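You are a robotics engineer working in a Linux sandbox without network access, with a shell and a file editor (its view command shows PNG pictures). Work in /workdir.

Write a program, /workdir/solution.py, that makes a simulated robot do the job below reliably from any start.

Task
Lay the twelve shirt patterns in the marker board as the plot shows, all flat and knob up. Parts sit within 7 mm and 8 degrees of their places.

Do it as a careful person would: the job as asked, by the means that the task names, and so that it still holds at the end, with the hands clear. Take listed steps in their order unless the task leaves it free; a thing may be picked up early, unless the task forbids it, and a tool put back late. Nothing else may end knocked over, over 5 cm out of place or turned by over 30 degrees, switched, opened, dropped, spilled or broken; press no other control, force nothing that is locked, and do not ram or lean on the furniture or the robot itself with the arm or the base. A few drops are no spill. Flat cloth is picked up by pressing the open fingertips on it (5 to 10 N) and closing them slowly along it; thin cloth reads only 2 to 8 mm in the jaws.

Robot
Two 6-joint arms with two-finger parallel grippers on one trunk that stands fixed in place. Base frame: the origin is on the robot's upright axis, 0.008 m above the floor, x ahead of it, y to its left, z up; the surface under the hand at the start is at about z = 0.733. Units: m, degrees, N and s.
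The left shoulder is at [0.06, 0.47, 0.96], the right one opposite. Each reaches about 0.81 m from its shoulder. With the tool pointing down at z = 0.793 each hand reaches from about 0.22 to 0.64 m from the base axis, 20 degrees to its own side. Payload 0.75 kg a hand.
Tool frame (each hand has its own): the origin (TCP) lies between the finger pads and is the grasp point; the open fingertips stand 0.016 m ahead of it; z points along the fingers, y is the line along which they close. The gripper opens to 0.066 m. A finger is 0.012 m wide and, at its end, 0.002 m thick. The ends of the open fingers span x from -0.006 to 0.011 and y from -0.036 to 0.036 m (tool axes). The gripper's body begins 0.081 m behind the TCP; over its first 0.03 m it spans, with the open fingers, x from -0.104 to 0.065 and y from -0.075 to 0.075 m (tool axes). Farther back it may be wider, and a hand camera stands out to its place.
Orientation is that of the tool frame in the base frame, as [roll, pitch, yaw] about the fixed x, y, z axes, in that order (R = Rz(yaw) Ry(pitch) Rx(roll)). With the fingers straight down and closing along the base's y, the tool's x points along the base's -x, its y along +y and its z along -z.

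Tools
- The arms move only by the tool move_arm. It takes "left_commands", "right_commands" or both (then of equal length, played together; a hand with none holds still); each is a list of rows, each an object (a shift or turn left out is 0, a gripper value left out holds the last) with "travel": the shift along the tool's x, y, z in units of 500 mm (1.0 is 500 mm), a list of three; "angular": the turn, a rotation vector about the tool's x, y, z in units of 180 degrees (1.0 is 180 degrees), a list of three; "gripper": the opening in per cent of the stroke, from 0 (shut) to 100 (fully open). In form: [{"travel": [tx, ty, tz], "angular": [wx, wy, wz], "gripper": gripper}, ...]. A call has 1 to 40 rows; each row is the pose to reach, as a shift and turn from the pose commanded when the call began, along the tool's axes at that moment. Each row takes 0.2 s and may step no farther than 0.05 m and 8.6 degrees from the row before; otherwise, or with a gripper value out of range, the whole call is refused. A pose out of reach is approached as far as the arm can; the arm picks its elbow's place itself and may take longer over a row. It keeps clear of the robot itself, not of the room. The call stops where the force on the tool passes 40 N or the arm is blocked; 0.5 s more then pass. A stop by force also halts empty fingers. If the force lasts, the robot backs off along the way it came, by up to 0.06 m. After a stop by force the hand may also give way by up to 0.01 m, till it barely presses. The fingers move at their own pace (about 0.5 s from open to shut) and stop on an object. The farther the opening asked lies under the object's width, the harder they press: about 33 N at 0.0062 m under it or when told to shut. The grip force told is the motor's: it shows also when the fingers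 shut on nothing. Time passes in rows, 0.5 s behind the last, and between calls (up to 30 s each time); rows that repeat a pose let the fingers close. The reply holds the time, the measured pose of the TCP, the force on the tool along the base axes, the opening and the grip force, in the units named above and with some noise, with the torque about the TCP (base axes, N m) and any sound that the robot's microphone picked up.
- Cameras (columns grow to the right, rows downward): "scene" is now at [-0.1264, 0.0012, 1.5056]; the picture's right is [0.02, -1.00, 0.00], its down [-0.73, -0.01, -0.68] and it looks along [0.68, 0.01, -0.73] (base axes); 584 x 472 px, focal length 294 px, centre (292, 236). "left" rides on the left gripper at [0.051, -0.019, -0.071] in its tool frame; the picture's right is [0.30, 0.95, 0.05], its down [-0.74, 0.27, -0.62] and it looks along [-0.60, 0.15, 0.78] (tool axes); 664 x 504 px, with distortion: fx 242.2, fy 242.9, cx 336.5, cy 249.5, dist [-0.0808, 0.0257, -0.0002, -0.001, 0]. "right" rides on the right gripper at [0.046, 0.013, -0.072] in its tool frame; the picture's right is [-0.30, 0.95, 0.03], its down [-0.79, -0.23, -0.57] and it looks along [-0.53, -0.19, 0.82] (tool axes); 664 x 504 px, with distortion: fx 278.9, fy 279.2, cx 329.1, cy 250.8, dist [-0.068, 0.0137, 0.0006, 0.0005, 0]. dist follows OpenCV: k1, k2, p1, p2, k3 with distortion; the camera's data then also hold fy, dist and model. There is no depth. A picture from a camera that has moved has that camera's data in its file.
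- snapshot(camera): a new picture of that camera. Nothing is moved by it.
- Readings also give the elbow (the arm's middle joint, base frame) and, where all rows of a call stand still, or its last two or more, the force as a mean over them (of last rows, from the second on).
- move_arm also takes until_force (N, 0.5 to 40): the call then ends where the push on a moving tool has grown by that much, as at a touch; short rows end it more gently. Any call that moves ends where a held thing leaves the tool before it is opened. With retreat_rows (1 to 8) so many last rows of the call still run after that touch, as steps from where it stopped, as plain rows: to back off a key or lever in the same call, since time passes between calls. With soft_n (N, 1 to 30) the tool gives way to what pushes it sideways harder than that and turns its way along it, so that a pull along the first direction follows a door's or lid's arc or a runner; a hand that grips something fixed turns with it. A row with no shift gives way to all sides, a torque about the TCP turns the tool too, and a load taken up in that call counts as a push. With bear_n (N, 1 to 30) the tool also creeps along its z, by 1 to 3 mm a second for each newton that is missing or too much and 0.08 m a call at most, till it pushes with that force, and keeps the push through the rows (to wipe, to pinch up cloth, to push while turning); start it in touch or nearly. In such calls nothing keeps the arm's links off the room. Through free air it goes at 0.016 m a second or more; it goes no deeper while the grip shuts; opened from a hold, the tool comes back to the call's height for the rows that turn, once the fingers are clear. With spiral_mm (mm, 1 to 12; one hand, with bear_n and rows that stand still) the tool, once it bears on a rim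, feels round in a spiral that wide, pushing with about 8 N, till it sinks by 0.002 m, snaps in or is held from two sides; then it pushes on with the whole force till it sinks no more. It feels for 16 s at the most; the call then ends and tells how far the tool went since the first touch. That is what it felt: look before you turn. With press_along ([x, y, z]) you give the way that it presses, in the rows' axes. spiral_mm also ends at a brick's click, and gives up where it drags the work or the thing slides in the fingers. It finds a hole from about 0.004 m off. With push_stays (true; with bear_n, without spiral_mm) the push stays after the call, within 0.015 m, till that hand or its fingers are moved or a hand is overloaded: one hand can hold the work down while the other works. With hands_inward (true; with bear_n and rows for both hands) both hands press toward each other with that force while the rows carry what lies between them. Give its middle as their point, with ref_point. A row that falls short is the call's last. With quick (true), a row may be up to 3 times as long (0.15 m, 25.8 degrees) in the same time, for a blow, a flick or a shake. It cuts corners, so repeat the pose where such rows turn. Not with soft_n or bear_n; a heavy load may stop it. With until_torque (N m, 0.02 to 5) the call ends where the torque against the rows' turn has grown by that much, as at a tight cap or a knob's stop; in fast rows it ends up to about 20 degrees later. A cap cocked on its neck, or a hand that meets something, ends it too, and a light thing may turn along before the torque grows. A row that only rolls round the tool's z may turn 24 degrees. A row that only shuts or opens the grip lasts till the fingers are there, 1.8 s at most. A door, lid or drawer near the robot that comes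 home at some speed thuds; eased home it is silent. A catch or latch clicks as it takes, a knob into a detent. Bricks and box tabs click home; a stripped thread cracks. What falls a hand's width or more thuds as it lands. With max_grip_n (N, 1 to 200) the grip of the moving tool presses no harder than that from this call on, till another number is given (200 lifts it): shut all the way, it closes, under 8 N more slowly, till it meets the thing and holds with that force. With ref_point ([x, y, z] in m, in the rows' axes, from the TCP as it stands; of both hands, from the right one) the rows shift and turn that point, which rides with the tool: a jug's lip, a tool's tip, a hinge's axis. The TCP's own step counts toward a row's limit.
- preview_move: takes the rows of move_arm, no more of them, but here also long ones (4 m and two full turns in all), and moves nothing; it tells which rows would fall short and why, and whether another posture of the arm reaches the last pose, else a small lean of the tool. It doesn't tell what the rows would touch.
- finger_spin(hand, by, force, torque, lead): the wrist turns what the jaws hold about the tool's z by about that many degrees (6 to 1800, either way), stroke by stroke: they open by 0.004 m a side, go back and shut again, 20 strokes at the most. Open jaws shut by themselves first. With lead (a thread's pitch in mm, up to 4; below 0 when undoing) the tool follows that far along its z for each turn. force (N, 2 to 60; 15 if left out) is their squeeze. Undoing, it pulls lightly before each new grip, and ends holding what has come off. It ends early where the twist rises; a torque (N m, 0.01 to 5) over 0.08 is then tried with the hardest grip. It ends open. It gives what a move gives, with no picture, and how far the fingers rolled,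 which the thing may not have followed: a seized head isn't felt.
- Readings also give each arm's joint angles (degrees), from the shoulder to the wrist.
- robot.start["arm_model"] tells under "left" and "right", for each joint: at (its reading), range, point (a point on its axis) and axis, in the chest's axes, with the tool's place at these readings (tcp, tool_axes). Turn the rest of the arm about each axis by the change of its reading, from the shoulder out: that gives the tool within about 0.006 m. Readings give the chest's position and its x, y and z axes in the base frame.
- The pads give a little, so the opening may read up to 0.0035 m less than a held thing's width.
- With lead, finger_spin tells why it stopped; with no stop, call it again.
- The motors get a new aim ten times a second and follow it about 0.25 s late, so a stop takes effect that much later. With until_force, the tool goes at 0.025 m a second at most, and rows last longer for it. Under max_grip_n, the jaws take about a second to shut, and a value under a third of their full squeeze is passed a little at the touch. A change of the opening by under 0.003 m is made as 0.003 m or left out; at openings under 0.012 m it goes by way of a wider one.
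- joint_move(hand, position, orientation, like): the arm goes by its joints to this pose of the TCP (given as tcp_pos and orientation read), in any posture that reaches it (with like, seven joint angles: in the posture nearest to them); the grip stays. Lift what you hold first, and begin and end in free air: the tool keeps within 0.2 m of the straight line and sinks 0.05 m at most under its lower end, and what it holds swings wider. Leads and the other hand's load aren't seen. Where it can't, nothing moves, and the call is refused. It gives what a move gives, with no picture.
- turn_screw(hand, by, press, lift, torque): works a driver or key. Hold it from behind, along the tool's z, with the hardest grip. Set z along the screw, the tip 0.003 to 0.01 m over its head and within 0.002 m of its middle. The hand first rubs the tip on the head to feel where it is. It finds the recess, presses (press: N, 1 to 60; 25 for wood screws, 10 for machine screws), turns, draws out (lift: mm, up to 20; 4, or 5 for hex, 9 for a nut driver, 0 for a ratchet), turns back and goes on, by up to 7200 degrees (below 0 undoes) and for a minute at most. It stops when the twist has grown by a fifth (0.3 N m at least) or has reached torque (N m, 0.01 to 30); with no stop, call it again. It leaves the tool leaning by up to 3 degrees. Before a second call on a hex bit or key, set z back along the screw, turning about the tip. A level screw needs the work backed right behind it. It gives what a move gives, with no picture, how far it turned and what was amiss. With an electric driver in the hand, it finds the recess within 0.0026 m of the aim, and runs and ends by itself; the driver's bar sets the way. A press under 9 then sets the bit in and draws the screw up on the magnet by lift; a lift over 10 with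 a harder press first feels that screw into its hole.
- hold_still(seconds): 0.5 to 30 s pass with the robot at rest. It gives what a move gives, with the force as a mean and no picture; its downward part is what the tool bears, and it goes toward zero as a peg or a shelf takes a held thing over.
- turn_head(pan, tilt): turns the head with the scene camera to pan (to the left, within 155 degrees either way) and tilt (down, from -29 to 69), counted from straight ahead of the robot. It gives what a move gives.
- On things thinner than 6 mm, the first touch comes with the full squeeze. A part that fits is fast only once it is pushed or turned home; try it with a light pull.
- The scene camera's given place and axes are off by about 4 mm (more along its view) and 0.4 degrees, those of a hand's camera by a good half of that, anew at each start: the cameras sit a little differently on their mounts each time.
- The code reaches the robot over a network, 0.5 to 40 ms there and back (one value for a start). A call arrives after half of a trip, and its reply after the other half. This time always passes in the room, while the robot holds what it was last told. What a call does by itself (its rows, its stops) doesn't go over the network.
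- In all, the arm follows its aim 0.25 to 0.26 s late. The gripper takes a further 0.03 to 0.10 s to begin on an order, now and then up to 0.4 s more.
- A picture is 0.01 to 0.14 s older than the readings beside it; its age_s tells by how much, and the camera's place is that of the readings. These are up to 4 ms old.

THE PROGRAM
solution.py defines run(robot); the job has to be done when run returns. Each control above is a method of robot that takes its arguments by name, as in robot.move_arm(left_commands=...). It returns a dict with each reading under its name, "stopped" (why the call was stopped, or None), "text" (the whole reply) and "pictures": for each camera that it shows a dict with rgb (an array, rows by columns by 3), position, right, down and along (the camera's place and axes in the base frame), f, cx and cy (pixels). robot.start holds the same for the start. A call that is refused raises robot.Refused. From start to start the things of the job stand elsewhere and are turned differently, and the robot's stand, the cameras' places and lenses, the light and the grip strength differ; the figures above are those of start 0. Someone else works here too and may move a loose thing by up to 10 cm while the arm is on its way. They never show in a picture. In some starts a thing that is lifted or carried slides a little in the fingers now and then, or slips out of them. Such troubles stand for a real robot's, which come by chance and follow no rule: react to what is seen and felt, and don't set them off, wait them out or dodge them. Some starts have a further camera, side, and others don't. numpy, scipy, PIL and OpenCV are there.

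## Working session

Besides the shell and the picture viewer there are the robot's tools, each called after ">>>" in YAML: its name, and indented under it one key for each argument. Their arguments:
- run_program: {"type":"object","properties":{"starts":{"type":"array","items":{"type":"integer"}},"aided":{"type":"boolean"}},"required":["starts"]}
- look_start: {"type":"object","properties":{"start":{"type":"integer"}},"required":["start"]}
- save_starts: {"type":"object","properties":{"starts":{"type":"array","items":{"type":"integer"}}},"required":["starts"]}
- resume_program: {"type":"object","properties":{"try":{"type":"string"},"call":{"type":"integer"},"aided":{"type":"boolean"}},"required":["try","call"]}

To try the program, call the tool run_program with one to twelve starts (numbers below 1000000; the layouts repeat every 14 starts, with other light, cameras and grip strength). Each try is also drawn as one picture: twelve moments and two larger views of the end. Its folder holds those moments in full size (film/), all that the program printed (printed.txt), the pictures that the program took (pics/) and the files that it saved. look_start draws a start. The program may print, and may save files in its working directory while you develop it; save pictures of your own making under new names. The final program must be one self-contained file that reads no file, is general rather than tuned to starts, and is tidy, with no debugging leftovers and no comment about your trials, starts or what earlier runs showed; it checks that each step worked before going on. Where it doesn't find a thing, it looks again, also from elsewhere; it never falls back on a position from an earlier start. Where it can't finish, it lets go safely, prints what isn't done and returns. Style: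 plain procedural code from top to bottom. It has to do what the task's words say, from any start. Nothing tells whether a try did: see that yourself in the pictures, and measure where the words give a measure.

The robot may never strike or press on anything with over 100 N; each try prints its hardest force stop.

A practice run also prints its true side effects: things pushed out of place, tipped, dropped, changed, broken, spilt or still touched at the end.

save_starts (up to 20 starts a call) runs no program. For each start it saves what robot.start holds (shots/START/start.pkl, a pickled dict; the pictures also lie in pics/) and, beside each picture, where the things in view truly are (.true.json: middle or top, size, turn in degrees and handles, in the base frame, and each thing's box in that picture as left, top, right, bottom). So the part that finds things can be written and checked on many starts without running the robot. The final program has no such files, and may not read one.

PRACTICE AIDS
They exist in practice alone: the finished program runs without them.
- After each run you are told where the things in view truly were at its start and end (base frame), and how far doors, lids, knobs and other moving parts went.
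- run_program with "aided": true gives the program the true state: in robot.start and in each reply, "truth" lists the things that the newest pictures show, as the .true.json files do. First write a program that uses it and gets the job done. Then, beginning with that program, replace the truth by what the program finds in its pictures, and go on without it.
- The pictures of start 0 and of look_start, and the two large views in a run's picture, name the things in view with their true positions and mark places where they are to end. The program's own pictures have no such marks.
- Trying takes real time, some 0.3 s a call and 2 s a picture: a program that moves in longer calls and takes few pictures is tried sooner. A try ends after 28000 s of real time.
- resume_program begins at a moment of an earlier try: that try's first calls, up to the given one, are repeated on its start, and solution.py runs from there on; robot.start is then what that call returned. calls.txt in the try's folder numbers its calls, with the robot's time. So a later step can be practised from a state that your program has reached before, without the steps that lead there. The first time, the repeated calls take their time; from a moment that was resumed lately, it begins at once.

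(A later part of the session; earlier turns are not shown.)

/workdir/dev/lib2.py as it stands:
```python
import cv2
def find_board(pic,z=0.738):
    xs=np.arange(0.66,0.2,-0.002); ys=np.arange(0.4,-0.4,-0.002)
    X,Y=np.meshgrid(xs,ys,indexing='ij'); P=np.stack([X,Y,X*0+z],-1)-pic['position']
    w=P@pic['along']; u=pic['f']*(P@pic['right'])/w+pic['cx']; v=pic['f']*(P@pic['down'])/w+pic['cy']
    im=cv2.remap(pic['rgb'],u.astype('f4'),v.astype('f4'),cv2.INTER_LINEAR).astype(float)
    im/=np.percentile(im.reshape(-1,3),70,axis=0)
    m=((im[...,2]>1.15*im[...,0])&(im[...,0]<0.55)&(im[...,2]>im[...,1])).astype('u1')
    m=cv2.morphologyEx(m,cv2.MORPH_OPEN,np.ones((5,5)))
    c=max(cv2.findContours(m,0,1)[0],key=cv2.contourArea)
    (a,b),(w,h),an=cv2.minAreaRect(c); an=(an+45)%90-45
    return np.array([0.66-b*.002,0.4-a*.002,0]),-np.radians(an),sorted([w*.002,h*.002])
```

View /workdir/dev/m_a.png

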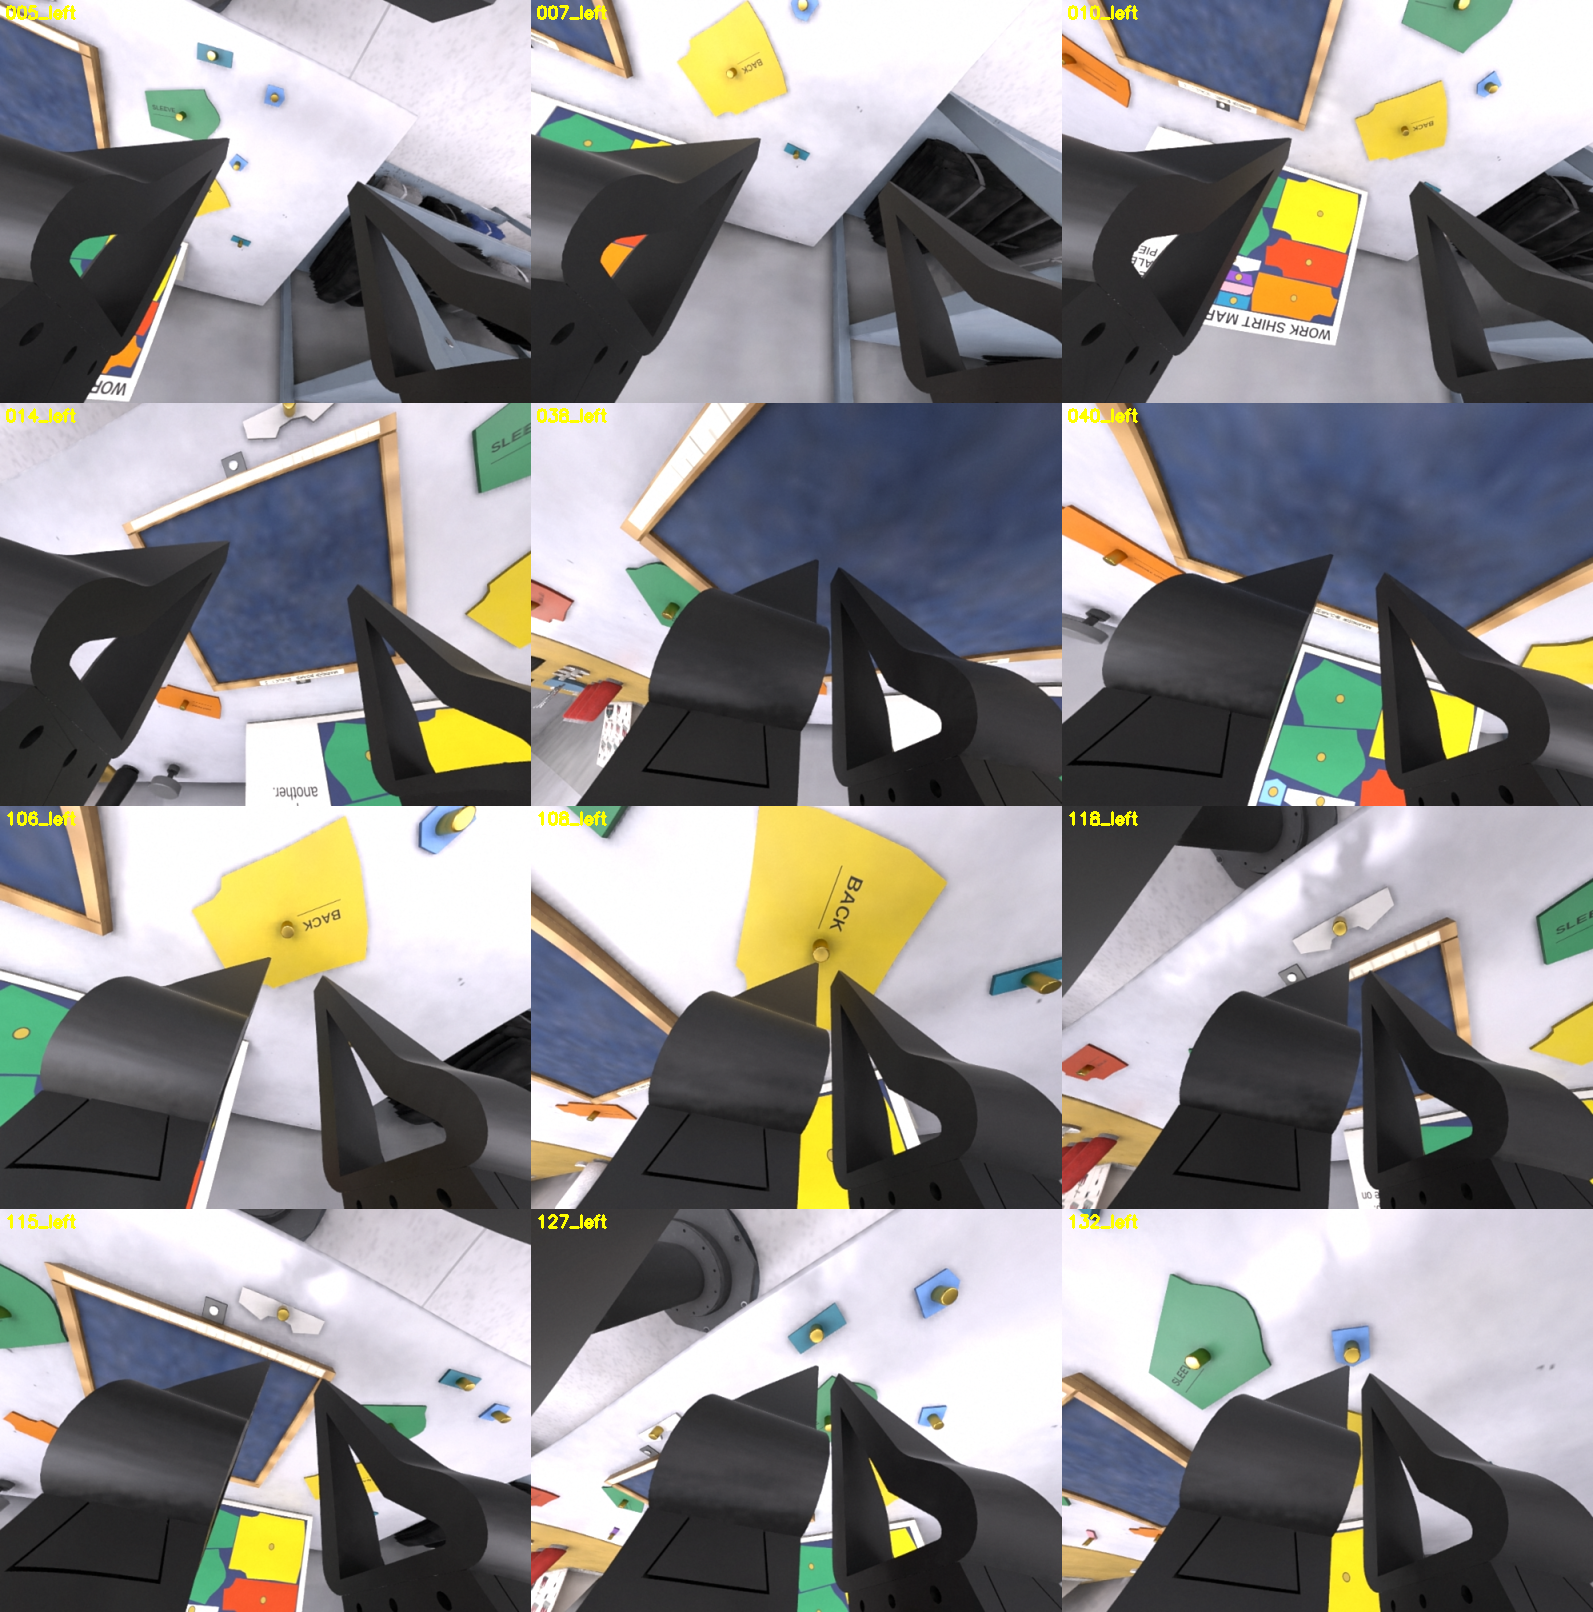

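View /workdir/dev/mosaic.png

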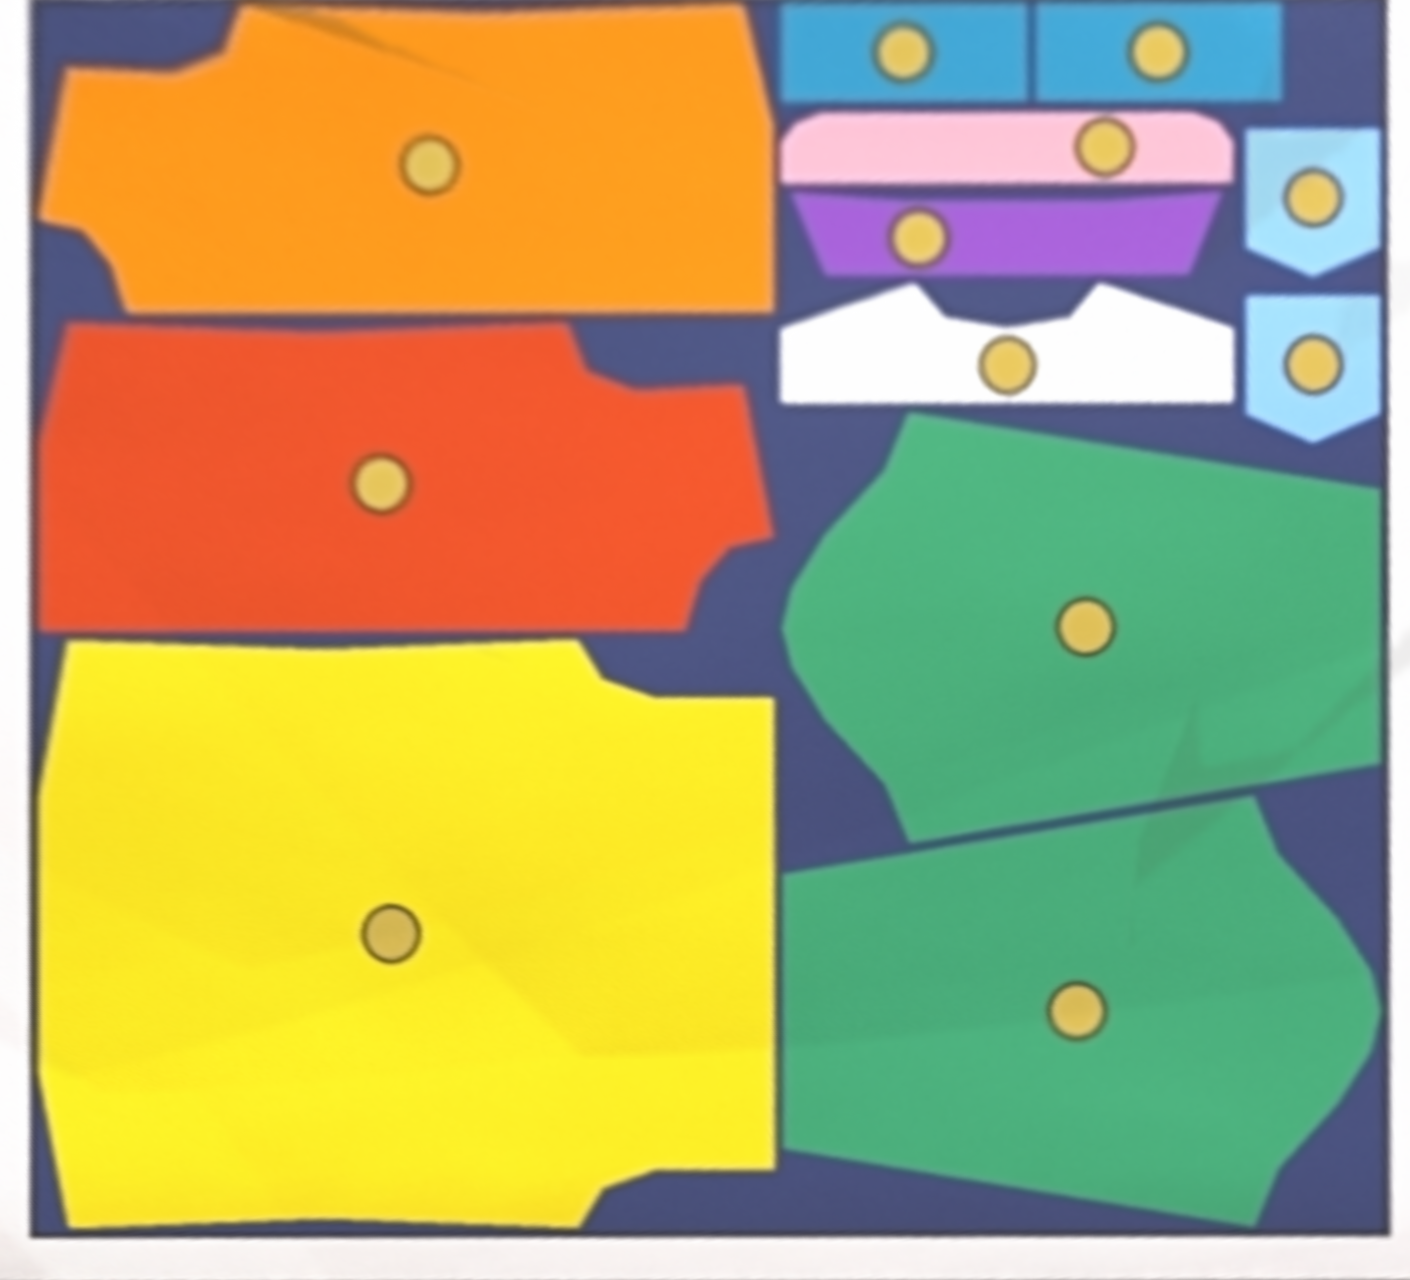

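```bash
cd /workdir && python3 - <<'E'
import pickle,cv2,numpy as np
L=pickle.load(open('runs/006_start0/log.pkl','rb'))
print(L[0]['arm_model']['left']['range'], L[0]['arm_model']['right']['range'])
P='runs/006_start0/pics/'
cr=[('038_left',100,80),('106_left',40,80),('108_left',540,150),('118_left',280,80),('127_left',300,80),('132_left',100,80),('132_left',290,110),('118_left',420,120),('040_left',90,130)]
ims=[cv2.resize(cv2.imread(P+f+'.png')[y:y+110,x:x+124],None,fx=4,fy=4,interpolation=cv2.INTER_CUBIC) for f,x,y in cr]
cv2.imwrite('dev/a.png',np.vstack([np.hstack(ims[i:i+3]) for i in (0,3,6)]))
E
cat dev/t5.py
```

```text
[[-175.0, 175.0], [-104.0, 70.0], [0.0, 0.0], [2.0, 178.0], [-175.0, 175.0], [-105.0, 126.0], [-175.0, 175.0]] [[-175.0, 175.0], [-104.0, 70.0], [0.0, 0.0], [2.0, 178.0], [-175.0, 175.0], [-105.0, 126.0], [-175.0, 175.0]]
import pickle,sys; from vis0 import *
exec(open('lib2.py').read())
np.set_printoptions(precision=2,suppress=True,linewidth=200,sign=' ')
N=np.array([[1,0,0],[0,1,0],[-1,0,0],[0,-1,0.]]); t=np.linspace(-.96,.96,60)
U=np.concatenate([n+t[:,None]*np.cross([0,0,1],n) for n in N]); NN=np.repeat(N,60,0)
def pts(B,c,idx=slice(None)):
    X=U[idx]*[B[4]/2,B[5]/2,0]@rz(B[3]).T+B[:3]; n=NN[idx]@rz(B[3]).T
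    X[:,2]+=B[6]*(np.sum((c-X)*n,1)>0); return X,n
def meas(p,B,c,R,rng,mask):
    im=p['rgb'].astype('f4'); X,n=pts(B,c); Xc=(X-c)@R; u=proj(p,Xc); tg=proj(p,(X+1e-3*np.cross([0,0,1],n)-c)@R)-u; o=proj(p,(X+1e-3*n-c)@R)-u
    m=np.stack([tg[:,1],-tg[:,0]],1); m/=np.linalg.norm(m,axis=1)[:,None]+1e-9; m*=np.sign(np.sum(m*o,1))[:,None]
    s=np.arange(-rng-8,rng+8.1,.5); uv=u[:,None]+s[None,:,None]*m[:,None]; P=samp(im,uv)
    g=ndi.gaussian_filter1d(P[...,0],1.5,axis=1,order=1)*2
    Pi=np.roll(P,8,1); Po=np.roll(P,-5,1)
    okc=(Pi[...,2]>1.15*Pi[...,0])&(Po[...,0]>0.95*Po[...,2])&(np.abs(s)<=rng)
    k=np.argmax(g*okc,1); k=np.clip(k,1,len(s)-2); i=np.arange(len(k)); a,b,d=g[i,k-1],g[i,k],g[i,k+1]
    e=u+m*(s[k]+.25*(a-d)/(a-2*b+d-1e-9))[:,None]
    ok=okc[i,k]&(b>4)&(b>=a)&(b>=d)&(Xc[:,2]>0.02)&(e>4).all(1)&(e<[659,499]).all(1)&(samp(mask,e[None])[0]==0)
    return np.where(ok)[0],e[ok],m[ok]
if __name__=='__main__':
  for s in (0,3):
    L=pickle.load(open(f'../runs/{sys.argv[1]}_start{s}/log.pkl','rb'))
    B,a,_=find_board([l for l in L if l.get('cam')=='scene'][0]['pictures']['scene']); sc=L[0]['truth'][0]['size'][0]/.15
    B=np.r_[B[:2],0.737,a,.253*sc,.277*sc,0.006]; out=[]
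    for h in ('left','right'):
        S=[l for l in L if l.get('cam')==h]
        mask=cv2.dilate((np.percentile([l['pictures'][h]['rgb'].max(2) for l in S[::2]],80,axis=0)<70).astype('u1'),np.ones((9,9)))
        for l in S:
            if 'board' not in l['tag']: continue
            p=l['pictures'][h]; c0,R0=campose(p); x=np.zeros(6)
            for rng in (45,25,8,3,3):
                idx,e,m=meas(p,B,c0+x[:3],rot(x[3:])@R0,rng,mask)
                def res(x):
                    X,_=pts(B,c0+x[:3],idx); return np.r_[np.sum((proj(p,(X-c0-x[:3])@(rot(x[3:])@R0))-e)*m,1),x/[.02,.02,.02,.1,.1,.1]*rng/10]
                r=least_squares(res,x,loss='soft_l1',f_scale=rng/10); x=r.x
            cnt=np.bincount(idx//60,minlength=4); g=np.abs(r.fun[:-6])<1.5
            if (cnt>8).sum()>=3: out.append((h,l['last'],{k:v for k,v in p.items() if k!='rgb'},idx[g],e[g],m[g],x))
    pickle.dump((L[0],B,out),open(f'cal{s}.pkl','wb')); print(len(out))
```

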